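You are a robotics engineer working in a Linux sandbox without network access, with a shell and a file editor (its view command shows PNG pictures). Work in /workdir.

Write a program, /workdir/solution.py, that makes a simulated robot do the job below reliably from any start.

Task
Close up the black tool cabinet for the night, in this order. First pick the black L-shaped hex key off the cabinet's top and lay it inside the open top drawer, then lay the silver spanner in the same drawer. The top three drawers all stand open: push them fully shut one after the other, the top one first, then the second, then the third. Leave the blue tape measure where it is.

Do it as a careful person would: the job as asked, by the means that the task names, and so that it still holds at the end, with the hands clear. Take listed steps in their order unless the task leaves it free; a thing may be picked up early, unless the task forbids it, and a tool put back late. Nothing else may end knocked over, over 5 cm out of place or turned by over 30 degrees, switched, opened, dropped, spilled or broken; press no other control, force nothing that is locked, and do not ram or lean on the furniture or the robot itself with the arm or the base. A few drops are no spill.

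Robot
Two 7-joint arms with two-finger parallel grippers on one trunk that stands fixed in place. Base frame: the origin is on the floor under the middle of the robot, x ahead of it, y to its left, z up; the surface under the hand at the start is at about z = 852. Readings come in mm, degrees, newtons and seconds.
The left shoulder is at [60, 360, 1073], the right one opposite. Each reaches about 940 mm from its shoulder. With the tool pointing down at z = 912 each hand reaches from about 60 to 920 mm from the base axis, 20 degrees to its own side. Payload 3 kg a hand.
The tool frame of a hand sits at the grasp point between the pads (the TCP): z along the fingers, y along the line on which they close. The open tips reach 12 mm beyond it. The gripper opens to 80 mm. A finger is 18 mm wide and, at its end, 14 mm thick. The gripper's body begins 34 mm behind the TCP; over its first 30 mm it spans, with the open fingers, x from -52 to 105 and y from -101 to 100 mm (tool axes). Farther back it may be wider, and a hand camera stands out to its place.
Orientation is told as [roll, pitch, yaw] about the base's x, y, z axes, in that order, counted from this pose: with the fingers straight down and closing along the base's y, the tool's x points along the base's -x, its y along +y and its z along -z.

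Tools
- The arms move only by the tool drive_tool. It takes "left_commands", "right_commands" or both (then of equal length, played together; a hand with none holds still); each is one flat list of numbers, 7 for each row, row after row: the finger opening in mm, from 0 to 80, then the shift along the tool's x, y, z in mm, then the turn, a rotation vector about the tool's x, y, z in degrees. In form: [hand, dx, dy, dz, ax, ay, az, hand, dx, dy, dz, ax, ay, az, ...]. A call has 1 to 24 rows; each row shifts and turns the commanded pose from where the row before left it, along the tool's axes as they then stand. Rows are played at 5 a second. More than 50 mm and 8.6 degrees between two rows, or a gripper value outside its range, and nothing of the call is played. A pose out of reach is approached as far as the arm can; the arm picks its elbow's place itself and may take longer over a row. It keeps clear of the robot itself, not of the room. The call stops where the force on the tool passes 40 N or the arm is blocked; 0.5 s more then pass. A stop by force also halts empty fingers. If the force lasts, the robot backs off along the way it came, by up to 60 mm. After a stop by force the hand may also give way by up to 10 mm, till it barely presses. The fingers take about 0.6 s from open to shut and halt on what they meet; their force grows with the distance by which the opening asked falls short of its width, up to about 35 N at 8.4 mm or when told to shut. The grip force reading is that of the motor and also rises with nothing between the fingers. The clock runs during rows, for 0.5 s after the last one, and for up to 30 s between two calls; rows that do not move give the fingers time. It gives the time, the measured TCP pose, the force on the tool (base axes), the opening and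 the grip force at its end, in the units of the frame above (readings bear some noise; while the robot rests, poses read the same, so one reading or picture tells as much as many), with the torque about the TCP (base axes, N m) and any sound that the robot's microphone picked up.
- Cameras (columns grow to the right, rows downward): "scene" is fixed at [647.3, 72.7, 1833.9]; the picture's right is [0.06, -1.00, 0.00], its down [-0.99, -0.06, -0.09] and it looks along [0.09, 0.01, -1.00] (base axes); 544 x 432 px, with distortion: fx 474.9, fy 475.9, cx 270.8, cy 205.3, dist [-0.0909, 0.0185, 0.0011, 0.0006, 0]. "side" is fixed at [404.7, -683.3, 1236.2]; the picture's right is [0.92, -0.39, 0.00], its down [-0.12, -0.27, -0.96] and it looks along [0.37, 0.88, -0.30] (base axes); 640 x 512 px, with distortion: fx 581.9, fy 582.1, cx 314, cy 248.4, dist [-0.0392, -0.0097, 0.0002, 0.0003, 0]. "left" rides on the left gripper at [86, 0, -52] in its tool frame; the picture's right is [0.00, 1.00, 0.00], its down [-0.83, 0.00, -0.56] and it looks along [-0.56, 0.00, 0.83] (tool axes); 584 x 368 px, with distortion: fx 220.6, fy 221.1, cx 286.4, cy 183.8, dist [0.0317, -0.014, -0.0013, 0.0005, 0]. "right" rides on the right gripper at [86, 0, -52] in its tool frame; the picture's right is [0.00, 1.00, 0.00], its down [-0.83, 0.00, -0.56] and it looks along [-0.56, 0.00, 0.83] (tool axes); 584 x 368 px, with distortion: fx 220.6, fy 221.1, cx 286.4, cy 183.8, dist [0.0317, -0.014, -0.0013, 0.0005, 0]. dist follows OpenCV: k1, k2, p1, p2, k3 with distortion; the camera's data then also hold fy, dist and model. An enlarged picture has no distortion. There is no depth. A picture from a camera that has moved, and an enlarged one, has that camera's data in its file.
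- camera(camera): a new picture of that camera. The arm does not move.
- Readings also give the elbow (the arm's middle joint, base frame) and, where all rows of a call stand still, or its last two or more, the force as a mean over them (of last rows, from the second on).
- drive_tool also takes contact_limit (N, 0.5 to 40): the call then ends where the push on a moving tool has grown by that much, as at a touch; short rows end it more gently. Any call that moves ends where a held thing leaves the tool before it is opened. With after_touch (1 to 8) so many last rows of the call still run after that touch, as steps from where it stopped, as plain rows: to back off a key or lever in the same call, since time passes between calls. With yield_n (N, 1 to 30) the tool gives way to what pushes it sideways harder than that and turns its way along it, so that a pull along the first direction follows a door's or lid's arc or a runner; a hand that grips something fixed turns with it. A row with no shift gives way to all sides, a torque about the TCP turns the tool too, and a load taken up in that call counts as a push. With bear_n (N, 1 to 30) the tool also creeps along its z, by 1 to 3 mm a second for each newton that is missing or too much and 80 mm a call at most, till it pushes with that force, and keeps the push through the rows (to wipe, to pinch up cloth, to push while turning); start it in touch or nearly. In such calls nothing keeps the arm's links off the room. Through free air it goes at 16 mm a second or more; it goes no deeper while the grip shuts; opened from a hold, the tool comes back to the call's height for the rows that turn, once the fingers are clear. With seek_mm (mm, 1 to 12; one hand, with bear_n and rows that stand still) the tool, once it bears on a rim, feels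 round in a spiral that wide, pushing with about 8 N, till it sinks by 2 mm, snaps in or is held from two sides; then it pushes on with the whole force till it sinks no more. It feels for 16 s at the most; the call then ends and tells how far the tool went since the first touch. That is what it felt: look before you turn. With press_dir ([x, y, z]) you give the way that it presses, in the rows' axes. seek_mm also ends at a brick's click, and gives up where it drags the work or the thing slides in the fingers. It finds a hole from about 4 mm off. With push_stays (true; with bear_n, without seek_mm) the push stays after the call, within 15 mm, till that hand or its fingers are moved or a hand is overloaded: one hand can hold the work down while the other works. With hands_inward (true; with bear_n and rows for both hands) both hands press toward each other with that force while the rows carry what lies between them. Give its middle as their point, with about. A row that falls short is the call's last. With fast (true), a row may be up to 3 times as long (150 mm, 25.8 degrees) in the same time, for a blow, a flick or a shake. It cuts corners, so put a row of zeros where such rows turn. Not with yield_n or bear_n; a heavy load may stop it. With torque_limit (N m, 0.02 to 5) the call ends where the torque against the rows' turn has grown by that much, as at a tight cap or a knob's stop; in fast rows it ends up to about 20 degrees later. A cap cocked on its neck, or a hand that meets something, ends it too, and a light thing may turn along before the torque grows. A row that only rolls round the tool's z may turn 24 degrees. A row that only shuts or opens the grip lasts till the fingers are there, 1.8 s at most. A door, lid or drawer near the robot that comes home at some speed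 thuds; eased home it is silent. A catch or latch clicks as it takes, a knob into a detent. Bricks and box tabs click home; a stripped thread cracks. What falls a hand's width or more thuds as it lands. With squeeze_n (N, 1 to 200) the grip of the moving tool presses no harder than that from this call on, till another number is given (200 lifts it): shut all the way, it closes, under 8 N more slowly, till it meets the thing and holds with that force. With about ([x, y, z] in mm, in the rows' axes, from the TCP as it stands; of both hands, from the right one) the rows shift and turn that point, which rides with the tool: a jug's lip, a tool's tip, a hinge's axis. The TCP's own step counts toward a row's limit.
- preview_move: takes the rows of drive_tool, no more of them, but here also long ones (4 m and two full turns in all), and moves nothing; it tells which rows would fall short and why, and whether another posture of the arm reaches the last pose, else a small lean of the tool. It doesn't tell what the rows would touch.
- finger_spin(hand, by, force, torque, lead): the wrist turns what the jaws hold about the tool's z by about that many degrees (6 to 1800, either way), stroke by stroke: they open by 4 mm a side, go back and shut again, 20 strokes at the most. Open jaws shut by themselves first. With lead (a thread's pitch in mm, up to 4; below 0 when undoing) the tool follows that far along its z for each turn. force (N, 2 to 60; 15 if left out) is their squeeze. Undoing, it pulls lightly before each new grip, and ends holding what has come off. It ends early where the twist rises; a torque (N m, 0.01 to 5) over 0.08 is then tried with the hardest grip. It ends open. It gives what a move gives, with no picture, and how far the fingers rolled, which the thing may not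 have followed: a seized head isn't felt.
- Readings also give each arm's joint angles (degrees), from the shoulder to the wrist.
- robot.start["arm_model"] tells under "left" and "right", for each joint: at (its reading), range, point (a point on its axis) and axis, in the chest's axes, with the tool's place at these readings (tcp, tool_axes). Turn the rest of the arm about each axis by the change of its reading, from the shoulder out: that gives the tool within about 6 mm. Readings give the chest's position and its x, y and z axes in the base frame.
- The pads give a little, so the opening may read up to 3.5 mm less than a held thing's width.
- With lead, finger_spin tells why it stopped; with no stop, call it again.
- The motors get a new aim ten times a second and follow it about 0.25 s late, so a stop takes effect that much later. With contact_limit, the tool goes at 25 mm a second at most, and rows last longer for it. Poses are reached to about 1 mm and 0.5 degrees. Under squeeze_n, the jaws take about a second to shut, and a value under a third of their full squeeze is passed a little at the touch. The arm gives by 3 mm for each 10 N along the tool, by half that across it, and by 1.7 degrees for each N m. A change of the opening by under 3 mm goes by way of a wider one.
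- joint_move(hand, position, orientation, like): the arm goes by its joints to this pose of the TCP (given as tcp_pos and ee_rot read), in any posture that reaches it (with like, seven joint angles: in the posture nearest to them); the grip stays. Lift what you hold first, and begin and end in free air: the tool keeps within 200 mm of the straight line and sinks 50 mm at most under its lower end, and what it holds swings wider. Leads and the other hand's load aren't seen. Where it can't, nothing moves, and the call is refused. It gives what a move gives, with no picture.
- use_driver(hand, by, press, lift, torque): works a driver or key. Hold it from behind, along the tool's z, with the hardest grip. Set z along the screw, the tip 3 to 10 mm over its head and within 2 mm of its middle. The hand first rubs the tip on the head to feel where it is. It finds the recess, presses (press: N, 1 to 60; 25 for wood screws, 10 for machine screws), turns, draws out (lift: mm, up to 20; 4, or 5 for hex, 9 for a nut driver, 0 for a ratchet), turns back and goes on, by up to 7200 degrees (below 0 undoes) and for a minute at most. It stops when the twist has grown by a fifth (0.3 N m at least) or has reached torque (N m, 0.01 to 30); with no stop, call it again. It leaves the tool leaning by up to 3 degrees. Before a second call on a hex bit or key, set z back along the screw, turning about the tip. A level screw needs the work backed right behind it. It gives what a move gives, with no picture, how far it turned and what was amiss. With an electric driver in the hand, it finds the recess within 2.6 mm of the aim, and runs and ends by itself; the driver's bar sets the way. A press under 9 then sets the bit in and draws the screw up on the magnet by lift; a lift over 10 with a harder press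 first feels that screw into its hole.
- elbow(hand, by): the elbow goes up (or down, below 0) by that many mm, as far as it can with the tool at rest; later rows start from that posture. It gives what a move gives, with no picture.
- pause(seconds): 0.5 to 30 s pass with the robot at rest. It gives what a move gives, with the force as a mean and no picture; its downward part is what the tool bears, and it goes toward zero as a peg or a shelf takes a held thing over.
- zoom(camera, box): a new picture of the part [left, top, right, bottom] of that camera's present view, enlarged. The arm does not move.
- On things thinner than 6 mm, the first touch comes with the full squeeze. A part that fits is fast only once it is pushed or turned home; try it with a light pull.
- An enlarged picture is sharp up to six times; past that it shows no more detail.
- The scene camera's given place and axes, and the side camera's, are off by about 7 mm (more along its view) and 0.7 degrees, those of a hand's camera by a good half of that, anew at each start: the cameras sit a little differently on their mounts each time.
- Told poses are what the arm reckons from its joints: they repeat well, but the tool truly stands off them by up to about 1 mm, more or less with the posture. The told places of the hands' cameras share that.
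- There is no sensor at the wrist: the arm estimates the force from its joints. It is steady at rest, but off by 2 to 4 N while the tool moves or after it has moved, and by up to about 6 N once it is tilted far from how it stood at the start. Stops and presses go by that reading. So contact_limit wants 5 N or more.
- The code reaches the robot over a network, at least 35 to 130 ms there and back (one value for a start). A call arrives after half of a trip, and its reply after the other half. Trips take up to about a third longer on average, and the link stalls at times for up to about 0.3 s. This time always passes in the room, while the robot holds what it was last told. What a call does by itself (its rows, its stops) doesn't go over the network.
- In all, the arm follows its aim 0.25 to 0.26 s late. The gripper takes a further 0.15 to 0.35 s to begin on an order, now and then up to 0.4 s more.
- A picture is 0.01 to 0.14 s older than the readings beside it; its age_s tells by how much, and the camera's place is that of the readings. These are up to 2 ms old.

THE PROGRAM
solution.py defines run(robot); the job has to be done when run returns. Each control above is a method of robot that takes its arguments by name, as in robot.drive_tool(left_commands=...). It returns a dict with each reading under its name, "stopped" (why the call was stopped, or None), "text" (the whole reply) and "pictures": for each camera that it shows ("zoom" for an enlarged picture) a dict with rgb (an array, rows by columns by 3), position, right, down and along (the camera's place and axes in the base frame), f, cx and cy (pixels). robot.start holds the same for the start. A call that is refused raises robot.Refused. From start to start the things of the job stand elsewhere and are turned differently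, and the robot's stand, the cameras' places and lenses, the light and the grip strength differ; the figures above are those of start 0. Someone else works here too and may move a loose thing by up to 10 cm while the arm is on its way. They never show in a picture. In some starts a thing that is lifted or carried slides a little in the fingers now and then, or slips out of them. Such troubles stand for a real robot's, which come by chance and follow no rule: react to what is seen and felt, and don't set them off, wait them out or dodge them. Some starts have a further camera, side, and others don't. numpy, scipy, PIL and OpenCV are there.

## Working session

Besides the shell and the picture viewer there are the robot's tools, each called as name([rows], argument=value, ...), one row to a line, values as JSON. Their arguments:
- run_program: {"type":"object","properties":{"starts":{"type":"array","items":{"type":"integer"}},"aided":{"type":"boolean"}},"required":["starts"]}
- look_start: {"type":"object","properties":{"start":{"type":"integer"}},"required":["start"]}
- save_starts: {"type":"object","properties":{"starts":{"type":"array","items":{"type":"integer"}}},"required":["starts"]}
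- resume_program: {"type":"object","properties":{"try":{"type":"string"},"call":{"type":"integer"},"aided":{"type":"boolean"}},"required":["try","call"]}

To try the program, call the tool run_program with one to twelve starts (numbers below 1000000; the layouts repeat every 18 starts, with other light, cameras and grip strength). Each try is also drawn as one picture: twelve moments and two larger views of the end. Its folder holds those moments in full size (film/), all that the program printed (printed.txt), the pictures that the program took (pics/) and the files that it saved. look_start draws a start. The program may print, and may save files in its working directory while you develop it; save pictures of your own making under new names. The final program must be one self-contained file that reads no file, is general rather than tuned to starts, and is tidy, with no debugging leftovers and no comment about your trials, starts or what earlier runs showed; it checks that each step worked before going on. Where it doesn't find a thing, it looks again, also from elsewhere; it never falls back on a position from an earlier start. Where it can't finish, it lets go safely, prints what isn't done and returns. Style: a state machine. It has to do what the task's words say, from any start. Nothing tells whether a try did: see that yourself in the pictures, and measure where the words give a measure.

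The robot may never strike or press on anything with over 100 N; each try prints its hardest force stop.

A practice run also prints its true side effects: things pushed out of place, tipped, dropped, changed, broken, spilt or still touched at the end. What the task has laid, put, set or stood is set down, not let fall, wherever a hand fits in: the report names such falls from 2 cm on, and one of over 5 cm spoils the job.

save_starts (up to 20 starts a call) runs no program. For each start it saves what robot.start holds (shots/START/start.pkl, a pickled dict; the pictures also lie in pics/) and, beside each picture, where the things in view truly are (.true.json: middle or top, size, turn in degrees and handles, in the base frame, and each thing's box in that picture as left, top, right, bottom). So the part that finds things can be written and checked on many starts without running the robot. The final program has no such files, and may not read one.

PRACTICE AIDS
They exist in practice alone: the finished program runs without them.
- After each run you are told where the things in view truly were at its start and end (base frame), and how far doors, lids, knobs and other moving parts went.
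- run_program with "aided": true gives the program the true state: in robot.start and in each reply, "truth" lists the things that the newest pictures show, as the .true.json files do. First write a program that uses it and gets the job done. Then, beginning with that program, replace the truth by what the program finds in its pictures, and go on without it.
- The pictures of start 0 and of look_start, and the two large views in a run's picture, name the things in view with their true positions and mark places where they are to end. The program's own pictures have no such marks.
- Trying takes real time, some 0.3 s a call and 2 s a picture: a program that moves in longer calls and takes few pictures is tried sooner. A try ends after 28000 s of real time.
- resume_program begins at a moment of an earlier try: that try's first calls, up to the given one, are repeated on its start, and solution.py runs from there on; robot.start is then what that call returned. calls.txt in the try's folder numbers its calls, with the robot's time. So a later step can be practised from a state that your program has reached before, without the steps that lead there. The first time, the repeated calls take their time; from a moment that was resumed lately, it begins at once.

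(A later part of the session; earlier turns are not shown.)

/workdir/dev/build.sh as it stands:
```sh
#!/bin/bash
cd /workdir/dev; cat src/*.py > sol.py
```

```bash
cd /workdir/dev; for d in ../runs/033_* ../runs/027_* ../runs/026_* ../runs/021_*; do echo $(basename $d) $(grep CAB $d/log.txt | sed -n '1p;2p;3p' | sed -E 's/ +CAB//; s/\] \[[-0-9. ]+\]$/]/' | tr '\n' '|'); done; head -32 ../runs/033_start20/log.txt | grep -v " J p" | cut -c1-160; sed -n 87,175p src/32_survey.py
```

```text
033_start0 [10.4 3.1 -0.2 1.0] doubt [8.3 8.2 0.6 3.0] [49]| [-0.3 3.0 -0.1 -0.2] doubt [3.6 4.3 0.3 1.7] [15, 20]| [-0.6 1.0 -0.2 -0.1] doubt [1.2 0.8 0.2 1.6] [26, 13]|
033_start10 [1.3 16.5 0.7 2.0] doubt [7.3 8.6 0.5 2.8] [66]| [1.4 8.9 0.3 0.6] doubt [1.7 5.5 0.3 1.9] [21, 18]| [0.5 7.3 0.2 1.3] doubt [1.2 5.4 0.3 1.8] [24, 5]|
033_start12 [-2.0 1.8 0.1 1.3] doubt [7.1 8.4 0.5 2.7] [73]| [1.5 -6.3 -0.3 -0.9] doubt [1.4 4.8 0.3 1.6] [25, 20]| [0.5 -4.7 -0.2 -0.3] doubt [0.7 2.2 0.1 1.5] [24, 17]|
033_start17 [-3.3 5.5 0.0 1.5] doubt [7.7 8.2 0.6 2.8] [66]| [-0.2 3.4 0.2 1.4] doubt [1.7 1.9 0.3 1.5] [23, 19]| [-0.2 3.6 0.0 1.9] doubt [1.2 1.5 0.2 1.5] [26, 14]|
033_start20 [-19.9 21.5 0.3 1.2] doubt [9.5 9.0 0.6 4.5] [54]| [-1.9 11.5 0.3 1.0] doubt [1.5 5.2 0.3 1.6] [24, 21]| [-1.6 11.1 0.2 1.1] doubt [1.3 5.1 0.2 1.6] [25, 2]|
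033_start21 [-3.1 6.5 0.1 2.6] doubt [9.6 10.9 0.5 2.8] [69]| [1.7 4.8 0.3 -0.3] doubt [1.4 5.5 0.3 1.7] [22, 20]| [0.5 0.5 0.1 -0.4] doubt [1.3 1.1 0.2 1.6] [20, 8]|
033_start4 [-1.1 -8.4 0.2 4.6] doubt [7.3 9.4 0.6 3.6] [48]| [-0.2 -7.7 0.0 2.5] doubt [1.4 5.2 0.3 2.0] [22, 21]| [0.2 -6.1 0.1 0.3] doubt [0.7 2.0 0.1 1.2] [18, 22]|
033_start6 [2.2 0.2 -0.5 1.9] doubt [8.0 8.0 0.5 2.8] [68]| [-0.6 0.9 0.0 1.1] doubt [2.1 2.0 0.3 1.5] [12, 18]| [-0.6 0.2 -0.1 0.7] doubt [0.9 1.1 0.3 1.3] [26, 9]|
027_start11 [5.2 7.5 0.2 0.1] doubt [7.6 8.8 0.6 2.9] [50]| [0.5 6.3 0.1 0.3] doubt [1.5 5.5 0.3 1.7] [17, 19]| [-0.6 -0.0 -0.1 0.5] doubt [1.0 3.1 0.2 1.4] [23, 17]|
027_start14 [0.2 0.0 0.8 0.6] doubt [7.0 8.4 0.5 2.8] [66]| [0.2 2.9 0.2 0.3] doubt [1.4 5.2 0.3 1.6] [20, 20]| [0.1 2.9 0.1 -0.3] doubt [1.0 3.4 0.2 1.4] [26, 16]|
027_start15 [5.6 0.4 0.3 2.2] doubt [7.2 10.0 0.6 3.5] [48]| [0.5 -1.0 -0.1 -0.4] doubt [1.1 1.6 0.2 1.4] [23, 25]| [0.5 -0.6 -0.0 -0.3] doubt [1.0 1.1 0.2 1.2] [21, 9]|
027_start16 [-0.0 9.9 0.6 1.5] doubt [7.3 8.6 0.5 2.8] [63]| [1.7 4.4 0.3 -0.3] doubt [1.5 5.4 0.3 1.7] [21, 19]| [0.7 -2.1 0.1 0.4] doubt [1.0 1.5 0.2 1.6] [26, 6]|
027_start2 [-5.9 -2.8 -0.0 1.9] doubt [7.4 8.4 0.5 2.9] [69]| [1.8 0.2 -0.2 -1.0] doubt [1.4 4.8 0.3 1.6] [24, 20]| [1.8 0.9 -0.2 -0.9] doubt [1.2 1.1 0.2 1.6] [26, 8]|
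027_start9 [-1.4 4.0 -0.4 1.6] doubt [8.6 9.5 0.5 2.9] [67]| [0.2 3.9 -0.2 1.0] doubt [1.4 5.1 0.3 1.7] [25, 20]| [0.4 0.6 -0.2 0.6] doubt [1.2 1.3 0.2 1.7] [18, 6]|
026_start1 [-0.8 11.7 -0.7 0.0] doubt [7.3 8.8 0.6 3.0] [56]| [-2.0 2.4 -0.5 0.6] doubt [1.7 5.8 0.3 1.7] [19, 19]| [0.3 0.8 -0.1 1.1] doubt [0.8 3.2 0.2 1.3] [24, 18]|
026_start13 [4.7 -1.4 -0.0 -0.1] doubt [7.3 8.6 0.6 2.9] [64]| [0.7 1.6 0.1 -0.9] doubt [1.4 5.2 0.3 1.7] [18, 21]| [0.8 -0.2 0.1 -0.1] doubt [1.2 1.7 0.2 1.4] [26, 9]|
026_start3 [-2.6 -10.7 0.3 3.5] doubt [8.0 9.1 0.5 2.9] [67]| [0.1 -2.6 0.0 0.7] doubt [1.4 5.1 0.3 1.6] [23, 21]| [0.0 -0.3 0.0 0.2] doubt [1.2 1.2 0.2 1.5] [19, 6]|
026_start8 [-2.2 1.5 -0.1 1.4] doubt [8.0 8.1 0.5 3.0] [62]| [-0.8 2.3 0.0 0.7] doubt [2.4 2.6 0.3 1.4] [14, 21]| [-1.1 -0.0 -0.2 0.2] doubt [0.9 0.9 0.2 1.3] [26, 11]|
021_start5 [-3.4 2.9 -0.8 3.3] doubt [9.7 10.3 0.6 5.9] [36]| [-1.6 -1.0 -0.4 0.8] doubt [1.2 1.6 0.3 1.7] [19, 17]| [-2.9 -0.2 -0.5 1.2] doubt [0.9 1.0 0.2 1.5] [26, 10]|
021_start64 [-11.6 -2.0 -0.6 8.8] doubt [11.4 10.5 0.6 4.2] [47]| [2.3 -0.2 -0.6 1.9] doubt [1.6 5.4 0.3 2.4] [24, 19]| [1.1 -0.1 -0.3 -0.3] doubt [1.0 1.5 0.2 1.2] [24, 25]|
021_start66 [12.9 -8.5 -0.4 -0.7] doubt [7.4 8.7 0.6 2.9] [61]| [2.3 -0.6 -0.5 -1.6] doubt [1.1 1.7 0.3 1.4] [24, 24]| [2.2 -1.0 -0.5 -1.6] doubt [1.1 1.7 0.2 1.4] [25, 8]|
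021_start7 [-1.5 -7.7 0.1 1.2] doubt [8.0 7.8 0.5 2.9] [61]| [0.6 0.2 0.0 -0.6] doubt [1.7 1.7 0.3 1.3] [21, 20]| [0.8 0.4 -0.0 -0.6] doubt [1.0 1.4 0.2 1.3] [13, 15]|
== LOCATE t0 call0
  SEARCH 4.7
  #10 pic0 camera scene key[71 219 965]y-59 ner[244 39 964]y9
  SEARCH 5.5
  OPENING 0 228.0
  CAB [-19.9 21.5 0.3 1.2] doubt [9.5 9.0 0.6 4.5] [54] [0.0 0.0 1.3 -0.0 0.0 0.0]
== SURVEY t12 call10
  #17 pic1 camera right key[85 225 965]y-59 ner[257 44 964]y9
  CAB [-1.9 11.5 0.3 1.0] doubt [1.5 5.2 0.3 1.6] [24, 21] [4.0 -1.1 0.0 -0.2 0.1 0.0]
== SEEK t22 call17
  #24 pic2 zoom scene key[67 235 965]y-59 ner[239 54 964]y9
  FIND tape measure s1.5 [252 132] 180 z960 err[1.0 -12.7] 0.3
  FIND spanner s4.9 [240 67] 9 z960 err[2.3 12.2] 0.1
  FIND hex key s2.3 [26 281] 300 z960 err[-10.4 5.9] -0.7
== APPROACH t31 call24

    def across(self, view, points, normals):
        """Where points lie in the picture, measured along their normals, and how that changes with the state."""
        def at(state):
            return (view.project(self.placed(points, state), state[self.MOUNTS[view.camera]]) * normals).sum(axis=1)

        here, rates = at(self.state), np.zeros((len(points), len(self.state)))
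        for i in np.r_[0:4, self.MOUNTS[view.camera]]:
            rates[:, i] = (at(self.state + 0.01 * np.eye(len(self.state))[i]) - here) / 0.01
        return here, rates

    def match(self, view, pieces, ranges):
        """Mark edges in a picture, near where the best of all changes of the state within the ranges puts them."""
        on_cabinet, ends, rows = pieces.shape[-1] > 3, self.placed(pieces, self.state), np.arange(len(pieces))
        pixels = view.project(ends[:, :1] + np.linspace(0.05, 0.95, 10)[:, None] * np.diff(ends, axis=1))
        runs = pixels[:, -1] - pixels[:, 0]
        normals, offsets = unit(np.c_[-runs[:, 1], runs[:, 0]] + 1e-9), np.arange(-80, 81) / 2
        grid = pixels[:, :, None] + offsets[:, None] * normals[:, None, None]
        profile = cv2.GaussianBlur(sample(view.grey, grid).mean(axis=1), (7, 1), 1.2) + 8.0
        in_sight = sample(view.free if on_cabinet else np.ones_like(view.free), grid).min(axis=1)
        free = cv2.erode(in_sight, np.ones((1, 9))) > 0.99
        slope = np.gradient(profile, axis=1) * free * (np.linalg.norm(runs, axis=1) > 3.0)[:, None]
        support = cv2.GaussianBlur(np.clip(slope / np.sqrt(profile), -0.2, 1.2).astype(np.float32), (13, 1), 2.0)
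        here, rates = self.across(view, pieces.mean(axis=1), normals)
        steps = (np.linspace(-reach, reach, count) for reach, count in ranges.values())
        changes = np.stack(np.meshgrid(*steps), axis=-1).reshape(-1, len(ranges))
        tried = np.clip(np.round(2.0 * changes @ rates[:, list(ranges)].T).astype(np.int16) + 80, 6, 154)
        window = tried[support[rows, tried].sum(axis=1).argmax()][:, None] + np.arange(-5, 6)
        peak = window[rows, slope[rows[:, None], window].argmax(axis=1)]
        before, top, after = (slope[rows, peak + step] for step in (-1, 0, 1))
        found = (top > 0.035 * profile[rows, peak]) & (top > before) & (top >= after) & (before > 0.0) & (after > 0.0)
        if on_cabinet:
            found &= pieces[:, 0, 4] > 0.5
        fraction = 0.25 * (before - after) / np.minimum(before - 2.0 * top + after, -1e-6)
        target = here + self.BLEED + offsets[peak] + fraction
        spread = np.hypot(0.6, (7.0 if view.camera == "scene" else 2.0) * np.linalg.norm(rates[:, :2], axis=1))
        if found.any():
            self.marks.append((view, *(each[found] for each in (pieces.mean(axis=1), normals, target, spread))))

    def solve(self):
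        """Fit the state to all marks, heeding stray ones less and less."""
        if not self.marks:
            return
        parts = zip(*((*self.across(*mark[:3]), *mark[3:]) for mark in self.marks))
        here, rates, target, spread = (np.concatenate(part) for part in parts)
        weights, prior = spread ** -2.0, (self.guess - self.state) / self.SPREAD ** 2
        for tolerance in (6.0, 3.0, 1.5, 1.0, 0.7, 0.7, 0.7):
            system = rates.T @ (weights[:, None] * rates) + np.diag(self.SPREAD ** -2.0)
            change = np.linalg.solve(system, rates.T @ (weights * (target - here)) + prior)
            weights = spread ** -2.0 / (1.0 + ((target - here - rates @ change) / (tolerance * spread)) ** 2) ** 2
        self.state += change
        self.doubt = np.sqrt(np.diag(np.linalg.inv(system)))

    def add(self, view, leeway, with_drawer=False):
        """Take in a picture in which the cabinet may be off by the leeway."""
        first, kept = self.MOUNTS[view.camera].start, len(self.marks)
        for share in (1.0, 0.2):
            del self.marks[kept:]
            if len(view.fingers):
                ranges = {i: (3.5 * share * max(self.doubt[i], 0.4), 21) for i in range(first, first + 3)}
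                self.match(view, view.fingers, ranges)
                if share == 1.0:
                    self.solve()
            count = 2 * int(np.clip(leeway * share / 3.0, 3.0, 11.0)) + 1
            ranges = {0: (leeway * share, count), 1: (leeway * share, count), 2: (0.06 * leeway * share, 7)}
            if with_drawer:
                ranges[3] = (min(leeway, 20.0) * share, 11)
            if view.camera == "scene":
                ranges[first + 2] = (20.0 * share, 5)
            self.match(view, self.edges(view, with_drawer), ranges)
            self.solve()
```

```bash
cd /workdir/dev; ./build.sh; python3 lint.py; cp -r src src_v24; cp sol.py ../solution.py; diff -r src_v21 src | cut -c1-170; grep -n -i -E "start [0-9]|trial|debug|TODO|open\(|pickle|truth" ../solution.py
```

```text
attrs never read set()
1840 lines; over 120: 0 max 120
diff -r src_v21/20_plan.py src/20_plan.py
5a6
> PROBE = 6.0                               # how far below a planned pose the hand feels for a touch
213c214,217
<         """Pinches that take a thing into the drawer, best first; at the rim's height if it lies across that."""
---
>         """Pinches that take a thing into the drawer, best first.
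> 
>         A thing that lies across the rim is taken at that height, and fingers astride the rim stay above it.
>         """
219,221c223,226
<             spot = thing.spot((x, y))
<             offset = np.linalg.norm(spot - thing.middle)
<             pose = arm.unwound(np.array([*spot, thing.z + tip_drop(pitch), thing.yaw + direction + flip, pitch]))
---
>             spot, yaw = thing.spot((x, y)), thing.yaw + direction + flip
>             offset, sweep = np.linalg.norm(spot - thing.middle), np.abs(turn((1.0, 0.0), yaw)) @ (11.0, 20.0)
>             astride = thing.z == RIM_Z and -sweep < spot[0] < RIM + sweep
>             pose = arm.unwound(np.array([*spot, thing.z + tip_drop(pitch) + PROBE * astride, yaw, pitch]))
223c228
<                 cost = (0.5 * abs(pitch) + 0.25 * offset + 0.002 * offset ** 2
---
>                 cost = (0.5 * abs(pitch) + 0.25 * offset + 0.002 * offset ** 2 + 6.0 * astride
262a268
>         former = np.array([start[:3], *(touch.pose[:3] for touch in self.failed)])
276c282
<                             + 0.2 * max(0.0, 80.0 - math.dist(berth[:3], start[:3])))
---
>                             + 0.3 * max(0.0, 125.0 - np.linalg.norm(former - berth[:3], axis=1).min()))
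diff -r src_v21/34_things.py src/34_things.py
106c106
<         The surface has come toward the robot by drawn between the two pictures.
---
>         Where the drawer was drawn out in between, the floor that came to light is compared with the floor before it.
108,110c108,112
<         chart = Chart(middle, HALF_WIDTH, 1.0)
<         tones, known = self.layers(after, cabinet, chart, z + 3.0, anywhere=True)
<         old, knew = self.layers(before, cabinet, Chart(chart.middle + (drawn, 0.0), HALF_WIDTH, 1.0), z + 3.0, True)
---
>         chart, former = Chart(middle, HALF_WIDTH, 1.0), Chart(middle, HALF_WIDTH, 1.0)
>         if drawn:
>             former.places[..., 0] = np.minimum(former.places[..., 0] + drawn, -50.0)
>         tones, known = self.layers(after, cabinet, chart, z + 3.0, anywhere=not drawn)
>         old, knew = self.layers(before, cabinet, former, z + 3.0, anywhere=True)
114c116
<         return thing if fits and thing.score > 0.5 * self.least else None
---
>         return thing if fits and thing.score > 0.7 * self.least else None
diff -r src_v21/40_rig.py src/40_rig.py
120c120
<             self.move(hand, [shifted(pose, z=-6.0)], step=0.7, contact_limit=5.0)
---
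>             self.move(hand, [shifted(pose, z=-PROBE)], step=0.7, contact_limit=5.0)
diff -r src_v21/50_job.py src/50_job.py
35c35
<         self.touch, self.failed, self.doubted, self.askew = None, [], None, False
---
>         self.touch, self.failed, self.doubted, self.askew, self.slid = None, [], None, False, False
64c64
<         self.touch, self.failed, self.doubted, self.askew = None, [], None, False
---
>         self.touch, self.failed, self.doubted, self.askew, self.slid = None, [], None, False, False
113,114c113,114
<         """A touch like the given one, else a pinch, else a slide; a thing that may lie askew is slid first."""
<         thing = self.eyes.things[self.to_lay[0]]
---
>         """A touch like the given one, else a pinch, else a slide; a thing that may lie askew gets them by turns."""
>         thing, slide_first = self.eyes.things[self.to_lay[0]], self.askew and not self.slid
117,118c117,118
<         first, second = (slides, picks) if self.askew else (picks, slides)
<         again = like and not (self.askew and like.width) and (picks if like.width else slides)(like)
---
>         first, second = (slides, picks) if slide_first else (picks, slides)
>         again = like and not (slide_first and like.width) and (picks if like.width else slides)(like)
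249c249
<         self.touch, self.askew = None, height >= 4.0
---
>         self.touch, self.askew, self.slid = None, False, True
253c253,254
<         touch, hand = self.touch, self.hand
---
>         """Shut the fingers on it; if that drags the hand aside, they have caught something fixed."""
>         touch, hand, self.slid = self.touch, self.hand, False
254a256
>             pose = self.rig.pose(hand)
257c259
<             if self.holding():
---
>             if self.holding() and self.rig.miss(hand, pose) < 4.0:
319a322
>         """Let go where it touches the floor; the key does so early if its short leg hangs down."""
324c327
<         if height > 15.0:
---
>         if height > 36.0:
```

run_program(starts=[70,71,72,73,74,75,76,77,78,79,80,81])

```text
start 70: the program ran to its end; ended at 290 s after 173 calls; force stops 0; side effects: none; picture: runs/035_start70/film.png
truly, at the start (base frame, mm): large hex key middle [882.0, 82.0, 965.0], turned -111.0 degrees; top tool cabinet drawer inside top [731.0, 0.0, 852.0], turned -90.0 degrees; spanner middle [908.0, -146.0, 964.0], turned 105.0 degrees; top tool cabinet drawer middle [641.0, 0.0, 872.0], slid to 220.0 (shut 0.0, open 375.0); second tool cabinet drawer middle [761.0, 0.0, 779.0], slid to 100.0 (shut 0.0, open 375.0); third tool cabinet drawer middle [761.0, 0.0, 685.0], slid to 100.0 (shut 0.0, open 375.0); tape measure middle [980.0, 152.0, 993.0], turned 180.0 degrees
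truly, at the end (base frame, mm): large hex key middle [842.0, 71.0, 857.0], turned -102.0 degrees; spanner middle [845.0, -94.0, 856.0], turned 151.0 degrees; top tool cabinet drawer middle [861.0, 0.0, 872.0], slid to -0.0 (shut 0.0, open 375.0); second tool cabinet drawer middle [861.0, 0.0, 779.0], slid to -0.0 (shut 0.0, open 375.0); third tool cabinet drawer middle [861.0, 0.0, 685.0], slid to -0.0 (shut 0.0, open 375.0)
truly, parts that move: top tool cabinet drawer slides from 0 (shut) to 375 (open) mm: 220 at the start, -0 to 220 on the way, -0 at the end; second tool cabinet drawer slides from 0 (shut) to 375 (open) mm: 100 at the start, -0 to 100 on the way, -0 at the end; third tool cabinet drawer slides from 0 (shut) to 375 (open) mm: 100 at the start, -0 to 100 on the way, -0 at the end; fourth tool cabinet drawer slides from 0 (shut) to 375 (open) mm: 0 at the start, 0 to 0 on the way, 0 at the end; fifth tool cabinet drawer slides from 0 (shut) to 375 (open) mm: 0 at the start, 0 to 0 on the way, 0 at the end
The hex key and the spanner are laid in the top drawer, and the three drawers are shut.

start 71: the program ran to its end; ended at 252 s after 158 calls; force stops 0; side effects: none; picture: runs/035_start71/film.png
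truly, at the start (base frame, mm): large hex key middle [808.0, -348.0, 965.0], turned 24.0 degrees; top tool cabinet drawer inside top [623.0, -340.0, 852.0], turned -135.0 degrees; spanner middle [696.0, -588.0, 964.0], turned -56.0 degrees; top tool cabinet drawer middle [559.0, -277.0, 872.0], slid to 220.0 (shut 0.0, open 375.0); second tool cabinet drawer middle [644.0, -361.0, 779.0], slid to 100.0 (shut 0.0, open 375.0); third tool cabinet drawer middle [644.0, -361.0, 685.0], slid to 100.0 (shut 0.0, open 375.0); steel sample plate middle [552.0, -411.0, 760.0], turned -130.0 degrees
truly, at the end (base frame, mm): large hex key middle [821.0, -345.0, 857.0], turned -27.0 degrees; spanner middle [713.0, -430.0, 856.0], turned -80.0 degrees; top tool cabinet drawer middle [715.0, -432.0, 872.0], slid to -0.0 (shut 0.0, open 375.0); second tool cabinet drawer middle [715.0, -432.0, 779.0], slid to -0.0 (shut 0.0, open 375.0); third tool cabinet drawer middle [715.0, -432.0, 685.0], slid to -0.0 (shut 0.0, open 375.0)
truly, parts that move: top tool cabinet drawer slides from 0 (shut) to 375 (open) mm: 220 at the start, -0 to 220 on the way, -0 at the end; second tool cabinet drawer slides from 0 (shut) to 375 (open) mm: 100 at the start, -0 to 100 on the way, -0 at the end; third tool cabinet drawer slides from 0 (shut) to 375 (open) mm: 100 at the start, -0 to 100 on the way, -0 at the end
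The hex key and the spanner are laid in the top drawer, and the three drawers are shut.

start 72: the program ran to its end; ended at 500 s after 316 calls; force stops 0; side effects: none; picture: runs/035_start72/film.png
truly, at the start (base frame, mm): large hex key middle [691.0, 276.0, 965.0], turned -129.0 degrees; top tool cabinet drawer inside top [764.0, 57.0, 852.0], turned -45.0 degrees; spanner middle [897.0, 154.0, 964.0], turned 87.0 degrees; top tool cabinet drawer middle [701.0, -6.0, 872.0], slid to 220.0 (shut 0.0, open 375.0); second tool cabinet drawer middle [786.0, 79.0, 779.0], slid to 100.0 (shut 0.0, open 375.0); third tool cabinet drawer middle [786.0, 79.0, 685.0], slid to 100.0 (shut 0.0, open 375.0); tape measure middle [803.0, 371.0, 993.0], turned -135.0 degrees
truly, at the end (base frame, mm): large hex key middle [874.0, 145.0, 857.0], turned -147.0 degrees; spanner middle [933.0, 67.0, 856.0], turned 8.0 degrees; top tool cabinet drawer middle [856.0, 150.0, 872.0], slid to -0.0 (shut 0.0, open 375.0); second tool cabinet drawer middle [856.0, 150.0, 779.0], slid to -0.0 (shut 0.0, open 375.0); third tool cabinet drawer middle [856.0, 150.0, 685.0], slid to -0.0 (shut 0.0, open 375.0); hand cleaner tub middle [286.0, 753.0, 1142.0], turned -45.0 degrees
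truly, parts that move: top tool cabinet drawer slides from 0 (shut) to 375 (open) mm: 220 at the start, -0 to 220 on the way, -0 at the end; second tool cabinet drawer slides from 0 (shut) to 375 (open) mm: 100 at the start, -0 to 100 on the way, -0 at the end; third tool cabinet drawer slides from 0 (shut) to 375 (open) mm: 100 at the start, -0 to 100 on the way, -0 at the end; fourth tool cabinet drawer slides from 0 (shut) to 375 (open) mm: 0 at the start, 0 to 0 on the way, 0 at the end; fifth tool cabinet drawer slides from 0 (shut) to 375 (open) mm: 0 at the start, 0 to 0 on the way, 0 at the end
The hex key and the spanner are laid in the top drawer, and the three drawers are shut.

start 73: the program ran to its end; ended at 224 s after 138 calls; force stops 0; side effects: none; picture: runs/035_start73/film.png
truly, at the start (base frame, mm): large hex key middle [855.0, 169.0, 965.0], turned -53.0 degrees; top tool cabinet drawer inside top [731.0, 50.0, 852.0], turned -90.0 degrees; spanner middle [812.0, -130.0, 964.0], turned 68.0 degrees; top tool cabinet drawer middle [641.0, 50.0, 872.0], slid to 220.0 (shut 0.0, open 375.0)
truly, at the end (base frame, mm): large hex key middle [898.0, 177.0, 857.0], turned -30.0 degrees; spanner middle [858.0, -112.0, 856.0], turned 43.0 degrees; top tool cabinet drawer middle [861.0, 50.0, 872.0], slid to -0.0 (shut 0.0, open 375.0); second tool cabinet drawer middle [861.0, 50.0, 779.0], slid to -0.0 (shut 0.0, open 375.0); third tool cabinet drawer middle [861.0, 50.0, 685.0], slid to -0.0 (shut 0.0, open 375.0)
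truly, parts that move: top tool cabinet drawer slides from 0 (shut) to 375 (open) mm: 220 at the start, -0 to 220 on the way, -0 at the end; second tool cabinet drawer slides from 0 (shut) to 375 (open) mm: 100 at the start, -0 to 100 on the way, -0 at the end; third tool cabinet drawer slides from 0 (shut) to 375 (open) mm: 100 at the start, -0 to 100 on the way, -0 at the end
The hex key and the spanner are laid in the top drawer, and the three drawers are shut.

start 74: the program ran to its end; ended at 286 s after 176 calls; force stops 0; side effects: none; picture: runs/035_start74/film.png
truly, at the start (base frame, mm): large hex key middle [743.0, 147.0, 965.0], turned -59.0 degrees; top tool cabinet drawer inside top [681.0, -100.0, 852.0], turned -90.0 degrees; spanner middle [916.0, -33.0, 964.0], turned 9.0 degrees; top tool cabinet drawer middle [591.0, -100.0, 872.0], slid to 220.0 (shut 0.0, open 375.0); second tool cabinet drawer middle [711.0, -100.0, 779.0], slid to 100.0 (shut 0.0, open 375.0); third tool cabinet drawer middle [711.0, -100.0, 685.0], slid to 100.0 (shut 0.0, open 375.0); tape measure middle [930.0, 32.0, 993.0], turned 180.0 degrees
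truly, at the end (base frame, mm): large hex key middle [826.0, 83.0, 857.0], turned -13.0 degrees; spanner middle [811.0, -101.0, 856.0], turned 43.0 degrees; top tool cabinet drawer middle [811.0, -100.0, 872.0], slid to -0.0 (shut 0.0, open 375.0); second tool cabinet drawer middle [811.0, -100.0, 779.0], slid to -0.0 (shut 0.0, open 375.0); third tool cabinet drawer middle [811.0, -100.0, 685.0], slid to -0.0 (shut 0.0, open 375.0)
truly, parts that move: top tool cabinet drawer slides from 0 (shut) to 375 (open) mm: 220 at the start, -0 to 220 on the way, -0 at the end; second tool cabinet drawer slides from 0 (shut) to 375 (open) mm: 100 at the start, -0 to 100 on the way, -0 at the end; third tool cabinet drawer slides from 0 (shut) to 375 (open) mm: 100 at the start, -0 to 100 on the way, -0 at the end; fourth tool cabinet drawer slides from 0 (shut) to 375 (open) mm: 0 at the start, 0 to 0 on the way, 0 at the end; fifth tool cabinet drawer slides from 0 (shut) to 375 (open) mm: 0 at the start, 0 to 0 on the way, 0 at the end
The hex key and the spanner are laid in the top drawer, and the three drawers are shut.

start 75: the program ran to its end; ended at 359 s after 213 calls; force stops 0; side effects: none; picture: runs/035_start75/film.png
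truly, at the start (base frame, mm): large hex key middle [918.0, 264.0, 965.0], turned 133.0 degrees; top tool cabinet drawer inside top [781.0, 0.0, 852.0], turned -90.0 degrees; spanner middle [857.0, -38.0, 964.0], turned 112.0 degrees; top tool cabinet drawer middle [691.0, 0.0, 872.0], slid to 220.0 (shut 0.0, open 375.0); second tool cabinet drawer middle [811.0, 0.0, 779.0], slid to 100.0 (shut 0.0, open 375.0); third tool cabinet drawer middle [811.0, 0.0, 685.0], slid to 100.0 (shut 0.0, open 375.0)
truly, at the end (base frame, mm): large hex key middle [930.0, 142.0, 857.0], turned 162.0 degrees; spanner middle [907.0, -160.0, 856.0], turned 43.0 degrees; top tool cabinet drawer middle [911.0, 0.0, 872.0], slid to -0.0 (shut 0.0, open 375.0); second tool cabinet drawer middle [911.0, 0.0, 779.0], slid to -0.0 (shut 0.0, open 375.0); third tool cabinet drawer middle [911.0, 0.0, 685.0], slid to -0.0 (shut 0.0, open 375.0)
truly, parts that move: top tool cabinet drawer slides from 0 (shut) to 375 (open) mm: 220 at the start, -0 to 220 on the way, -0 at the end; second tool cabinet drawer slides from 0 (shut) to 375 (open) mm: 100 at the start, -0 to 100 on the way, -0 at the end; third tool cabinet drawer slides from 0 (shut) to 375 (open) mm: 100 at the start, -0 to 100 on the way, -0 at the end; fifth tool cabinet drawer slides from 0 (shut) to 375 (open) mm: 0 at the start, 0 to 0 on the way, 0 at the end
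The hex key and the spanner are laid in the top drawer, and the three drawers are shut.

start 76: the program ran to its end; ended at 287 s after 172 calls; force stops 1, the hardest at 40 N; side effects: none; picture: runs/035_start76/film.png
truly, at the start (base frame, mm): large hex key middle [770.0, 107.0, 965.0], turned 108.0 degrees; top tool cabinet drawer inside top [681.0, 0.0, 852.0], turned -90.0 degrees; spanner middle [876.0, -46.0, 964.0], turned -33.0 degrees; top tool cabinet drawer middle [591.0, 0.0, 872.0], slid to 220.0 (shut 0.0, open 375.0); second tool cabinet drawer middle [711.0, 0.0, 779.0], slid to 100.0 (shut 0.0, open 375.0); third tool cabinet drawer middle [711.0, 0.0, 685.0], slid to 100.0 (shut 0.0, open 375.0); tape measure middle [901.0, 50.0, 993.0], turned 180.0 degrees
truly, at the end (base frame, mm): large hex key middle [827.0, 68.0, 857.0], turned 162.0 degrees; spanner middle [807.0, -79.0, 856.0], turned -41.0 degrees; top tool cabinet drawer middle [811.0, 0.0, 872.0], slid to -0.0 (shut 0.0, open 375.0); second tool cabinet drawer middle [811.0, 0.0, 779.0], slid to 0.0 (shut 0.0, open 375.0); third tool cabinet drawer middle [811.0, 0.0, 685.0], slid to 0.0 (shut 0.0, open 375.0)
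truly, parts that move: top tool cabinet drawer slides from 0 (shut) to 375 (open) mm: 220 at the start, -0 to 220 on the way, -0 at the end; second tool cabinet drawer slides from 0 (shut) to 375 (open) mm: 100 at the start, -0 to 100 on the way, 0 at the end; third tool cabinet drawer slides from 0 (shut) to 375 (open) mm: 100 at the start, -0 to 100 on the way, 0 at the end; fourth tool cabinet drawer slides from 0 (shut) to 375 (open) mm: 0 at the start, 0 to 0 on the way, 0 at the end; fifth tool cabinet drawer slides from 0 (shut) to 375 (open) mm: 0 at the start, 0 to 0 on the way, 0 at the end
The hex key and the spanner are laid in the top drawer, and the three drawers are shut.

start 77: the program ran to its end; ended at 243 s after 159 calls; force stops 2, the hardest at 40 N; side effects: none; picture: runs/035_start77/film.png
truly, at the start (base frame, mm): large hex key middle [687.0, -612.0, 965.0], turned 178.0 degrees; top tool cabinet drawer inside top [482.0, -482.0, 852.0], turned -135.0 degrees; spanner middle [400.0, -608.0, 964.0], turned -129.0 degrees; top tool cabinet drawer middle [418.0, -418.0, 872.0], slid to 220.0 (shut 0.0, open 375.0); second tool cabinet drawer middle [503.0, -503.0, 779.0], slid to 100.0 (shut 0.0, open 375.0)
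truly, at the end (base frame, mm): large hex key middle [679.0, -480.0, 857.0], turned 147.0 degrees; spanner middle [580.0, -552.0, 856.0], turned 166.0 degrees; top tool cabinet drawer middle [574.0, -574.0, 872.0], slid to -0.0 (shut 0.0, open 375.0); second tool cabinet drawer middle [574.0, -574.0, 779.0], slid to -0.0 (shut 0.0, open 375.0); third tool cabinet drawer middle [574.0, -574.0, 685.0], slid to -0.0 (shut 0.0, open 375.0); tape measure middle [596.0, -720.0, 993.0], turned 135.0 degrees
truly, parts that move: top tool cabinet drawer slides from 0 (shut) to 375 (open) mm: 220 at the start, -0 to 220 on the way, -0 at the end; second tool cabinet drawer slides from 0 (shut) to 375 (open) mm: 100 at the start, -0 to 100 on the way, -0 at the end; third tool cabinet drawer slides from 0 (shut) to 375 (open) mm: 100 at the start, -0 to 100 on the way, -0 at the end
The hex key and the spanner are laid in the top drawer, and the three drawers are shut.

start 78: the program ran to its end; ended at 223 s after 144 calls; force stops 0; side effects: none; picture: runs/035_start78/film.png
truly, at the start (base frame, mm): large hex key middle [628.0, 460.0, 965.0], turned -156.0 degrees; top tool cabinet drawer inside top [623.0, 340.0, 852.0], turned -45.0 degrees; spanner middle [801.0, 405.0, 964.0], turned 12.0 degrees; top tool cabinet drawer middle [559.0, 277.0, 872.0], slid to 220.0 (shut 0.0, open 375.0); second tool cabinet drawer middle [644.0, 362.0, 779.0], slid to 100.0 (shut 0.0, open 375.0); tape measure middle [807.0, 596.0, 993.0], turned -135.0 degrees
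truly, at the end (base frame, mm): large hex key middle [736.0, 428.0, 857.0], turned -147.0 degrees; spanner middle [775.0, 374.0, 856.0], turned 4.0 degrees; top tool cabinet drawer middle [715.0, 432.0, 872.0], slid to -0.0 (shut 0.0, open 375.0); second tool cabinet drawer middle [644.0, 362.0, 779.0], slid to 100.0 (shut 0.0, open 375.0); third tool cabinet drawer middle [644.0, 362.0, 685.0], slid to 100.0 (shut 0.0, open 375.0); tool clamp switch middle [407.0, -888.0, 1093.0], turned to 0.0 degrees (shut 0.0, open 100.0); press main switch middle [407.0, -888.0, 975.0], turned to 90.0 degrees (shut 0.0, open 90.0); back gauge switch middle [331.0, -963.0, 1093.0], turned to 0.0 degrees (shut 0.0, open 90.0)
truly, parts that move: top tool cabinet drawer slides from 0 (shut) to 375 (open) mm: 220 at the start, -0 to 220 on the way, -0 at the end; second tool cabinet drawer slides from 0 (shut) to 375 (open) mm: 100 at the start, 100 to 100 on the way, 100 at the end; third tool cabinet drawer slides from 0 (shut) to 375 (open) mm: 100 at the start, 100 to 100 on the way, 100 at the end; tool clamp switch turns from 0 (shut) to 100 (open) degrees: 0 at the start, 0 to 0 on the way, 0 at the end; press main switch turns from 0 (shut) to 90 (open) degrees: 90 at the start, 90 to 90 on the way, 90 at the end; back gauge switch turns from 0 (shut) to 90 (open) degrees: 0 at the start, 0 to 0 on the way, 0 at the end
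Not done: the top drawer isn't shut; the second drawer isn't shut; the third drawer isn't shut.

start 79: the program ran to its end; ended at 225 s after 138 calls; force stops 0; side effects: none; picture: runs/035_start79/film.png
truly, at the start (base frame, mm): large hex key middle [883.0, -315.0, 965.0], turned -140.0 degrees; top tool cabinet drawer inside top [623.0, -340.0, 852.0], turned -135.0 degrees; spanner middle [749.0, -409.0, 964.0], turned 130.0 degrees; top tool cabinet drawer middle [559.0, -277.0, 872.0], slid to 220.0 (shut 0.0, open 375.0)
truly, at the end (base frame, mm): large hex key middle [812.0, -280.0, 857.0], turned -63.0 degrees; spanner middle [741.0, -396.0, 856.0], turned 99.0 degrees; top tool cabinet drawer middle [715.0, -432.0, 872.0], slid to -0.0 (shut 0.0, open 375.0); second tool cabinet drawer middle [715.0, -432.0, 779.0], slid to -0.0 (shut 0.0, open 375.0); third tool cabinet drawer middle [715.0, -432.0, 685.0], slid to -0.0 (shut 0.0, open 375.0)
truly, parts that move: top tool cabinet drawer slides from 0 (shut) to 375 (open) mm: 220 at the start, -0 to 220 on the way, -0 at the end; second tool cabinet drawer slides from 0 (shut) to 375 (open) mm: 100 at the start, -0 to 100 on the way, -0 at the end; third tool cabinet drawer slides from 0 (shut) to 375 (open) mm: 100 at the start, -0 to 100 on the way, -0 at the end
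The hex key and the spanner are laid in the top drawer, and the three drawers are shut.

start 80: the program ran to its end; ended at 230 s after 140 calls; force stops 0; side effects: none; picture: runs/035_start80/film.png
truly, at the start (base frame, mm): large hex key middle [647.0, 460.0, 965.0], turned 19.0 degrees; top tool cabinet drawer inside top [694.0, 269.0, 852.0], turned -45.0 degrees; spanner middle [895.0, 247.0, 964.0], turned -73.0 degrees; top tool cabinet drawer middle [630.0, 206.0, 872.0], slid to 220.0 (shut 0.0, open 375.0); second tool cabinet drawer middle [715.0, 291.0, 779.0], slid to 100.0 (shut 0.0, open 375.0); third tool cabinet drawer middle [715.0, 291.0, 685.0], slid to 100.0 (shut 0.0, open 375.0)
truly, at the end (base frame, mm): large hex key middle [735.0, 447.0, 857.0], turned 27.0 degrees; spanner middle [831.0, 296.0, 856.0], turned -92.0 degrees; top tool cabinet drawer middle [786.0, 361.0, 872.0], slid to -0.0 (shut 0.0, open 375.0); second tool cabinet drawer middle [786.0, 361.0, 779.0], slid to -0.0 (shut 0.0, open 375.0); third tool cabinet drawer middle [786.0, 361.0, 685.0], slid to -0.0 (shut 0.0, open 375.0)
truly, parts that move: top tool cabinet drawer slides from 0 (shut) to 375 (open) mm: 220 at the start, -0 to 220 on the way, -0 at the end; second tool cabinet drawer slides from 0 (shut) to 375 (open) mm: 100 at the start, -0 to 100 on the way, -0 at the end; third tool cabinet drawer slides from 0 (shut) to 375 (open) mm: 100 at the start, -0 to 100 on the way, -0 at the end; fourth tool cabinet drawer slides from 0 (shut) to 375 (open) mm: 0 at the start, 0 to 0 on the way, 0 at the end; fifth tool cabinet drawer slides from 0 (shut) to 375 (open) mm: 0 at the start, 0 to 0 on the way, 0 at the end
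The hex key and the spanner are laid in the top drawer, and the three drawers are shut.

start 81: the program ran to its end; ended at 271 s after 163 calls; force stops 0; side effects: none; picture: runs/035_start81/film.png
truly, at the start (base frame, mm): large hex key middle [916.0, 203.0, 965.0], turned -93.0 degrees; top tool cabinet drawer inside top [681.0, 0.0, 852.0], turned -90.0 degrees; spanner middle [894.0, -199.0, 964.0], turned -55.0 degrees; top tool cabinet drawer middle [591.0, 0.0, 872.0], slid to 220.0 (shut 0.0, open 375.0); second tool cabinet drawer middle [711.0, 0.0, 779.0], slid to 100.0 (shut 0.0, open 375.0); third tool cabinet drawer middle [711.0, 0.0, 685.0], slid to 100.0 (shut 0.0, open 375.0)
truly, at the end (base frame, mm): large hex key middle [798.0, -10.0, 857.0], turned -89.0 degrees; spanner middle [802.0, -166.0, 856.0], turned -23.0 degrees; top tool cabinet drawer middle [811.0, 0.0, 872.0], slid to -0.0 (shut 0.0, open 375.0); second tool cabinet drawer middle [811.0, 0.0, 779.0], slid to -0.0 (shut 0.0, open 375.0); third tool cabinet drawer middle [811.0, 0.0, 685.0], slid to -0.0 (shut 0.0, open 375.0)
truly, parts that move: top tool cabinet drawer slides from 0 (shut) to 375 (open) mm: 220 at the start, -0 to 220 on the way, -0 at the end; second tool cabinet drawer slides from 0 (shut) to 375 (open) mm: 100 at the start, -0 to 100 on the way, -0 at the end; third tool cabinet drawer slides from 0 (shut) to 375 (open) mm: 100 at the start, -0 to 100 on the way, -0 at the end; fourth tool cabinet drawer slides from 0 (shut) to 375 (open) mm: 0 at the start, 0 to 0 on the way, 0 at the end; fifth tool cabinet drawer slides from 0 (shut) to 375 (open) mm: 0 at the start, 0 to 0 on the way, 0 at the end
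The hex key and the spanner are laid in the top drawer, and the three drawers are shut.
```

```bash
cd /workdir/runs/035_start78; cat printed.txt; sed -n '100,$p' calls.txt | tr '\n' ';'; ls pics | tail -12; ls film
```

```text
Not done: the top drawer isn't shut; the second drawer isn't shut; the third drawer isn't shut.
100 165.2 s pause;101 167.4 s drive_tool;102 168.7 s joint_move;103 170.0 s joint_move;104 171.1 s joint_move;105 172.3 s joint_move;106 173.7 s joint_move;107 175.0 s joint_move;108 176.3 s joint_move;109 177.7 s joint_move;110 178.8 s pause;111 178.8 s preview_move;112 180.1 s drive_tool;113 183.6 s drive_tool;114 184.6 s pause;115 186.4 s drive_tool;116 187.4 s pause;117 187.5 s camera;118 189.2 s joint_move;119 190.3 s pause;120 190.3 s preview_move;121 191.6 s drive_tool;122 194.9 s drive_tool;123 196.0 s pause;124 197.8 s drive_tool;125 198.8 s pause;126 198.9 s camera;127 200.6 s joint_move;128 201.7 s joint_move;129 202.8 s pause;130 202.8 s preview_move;131 204.1 s drive_tool;132 207.5 s drive_tool;133 208.6 s pause;134 210.3 s drive_tool;135 211.4 s pause;136 212.8 s joint_move;137 214.1 s joint_move;138 215.4 s joint_move;139 216.7 s joint_move;140 217.8 s joint_move;141 219.1 s joint_move;142 220.4 s joint_move;143 221.7 s joint_move;144 222.8 s pause;070_left.json
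070_left.png
076_left.json
076_left.png
101_left.json
101_left.png
116_scene.json
116_scene.png
142_scene.json
142_scene.png
152_scene.json
152_scene.png
00_0s.png
01_11s.png
02_34s.png
03_52s.png
04_70s.png
05_88s.png
06_104s.png
07_126s.png
08_156s.png
09_184s.png
10_199s.png
11_223s.png
```

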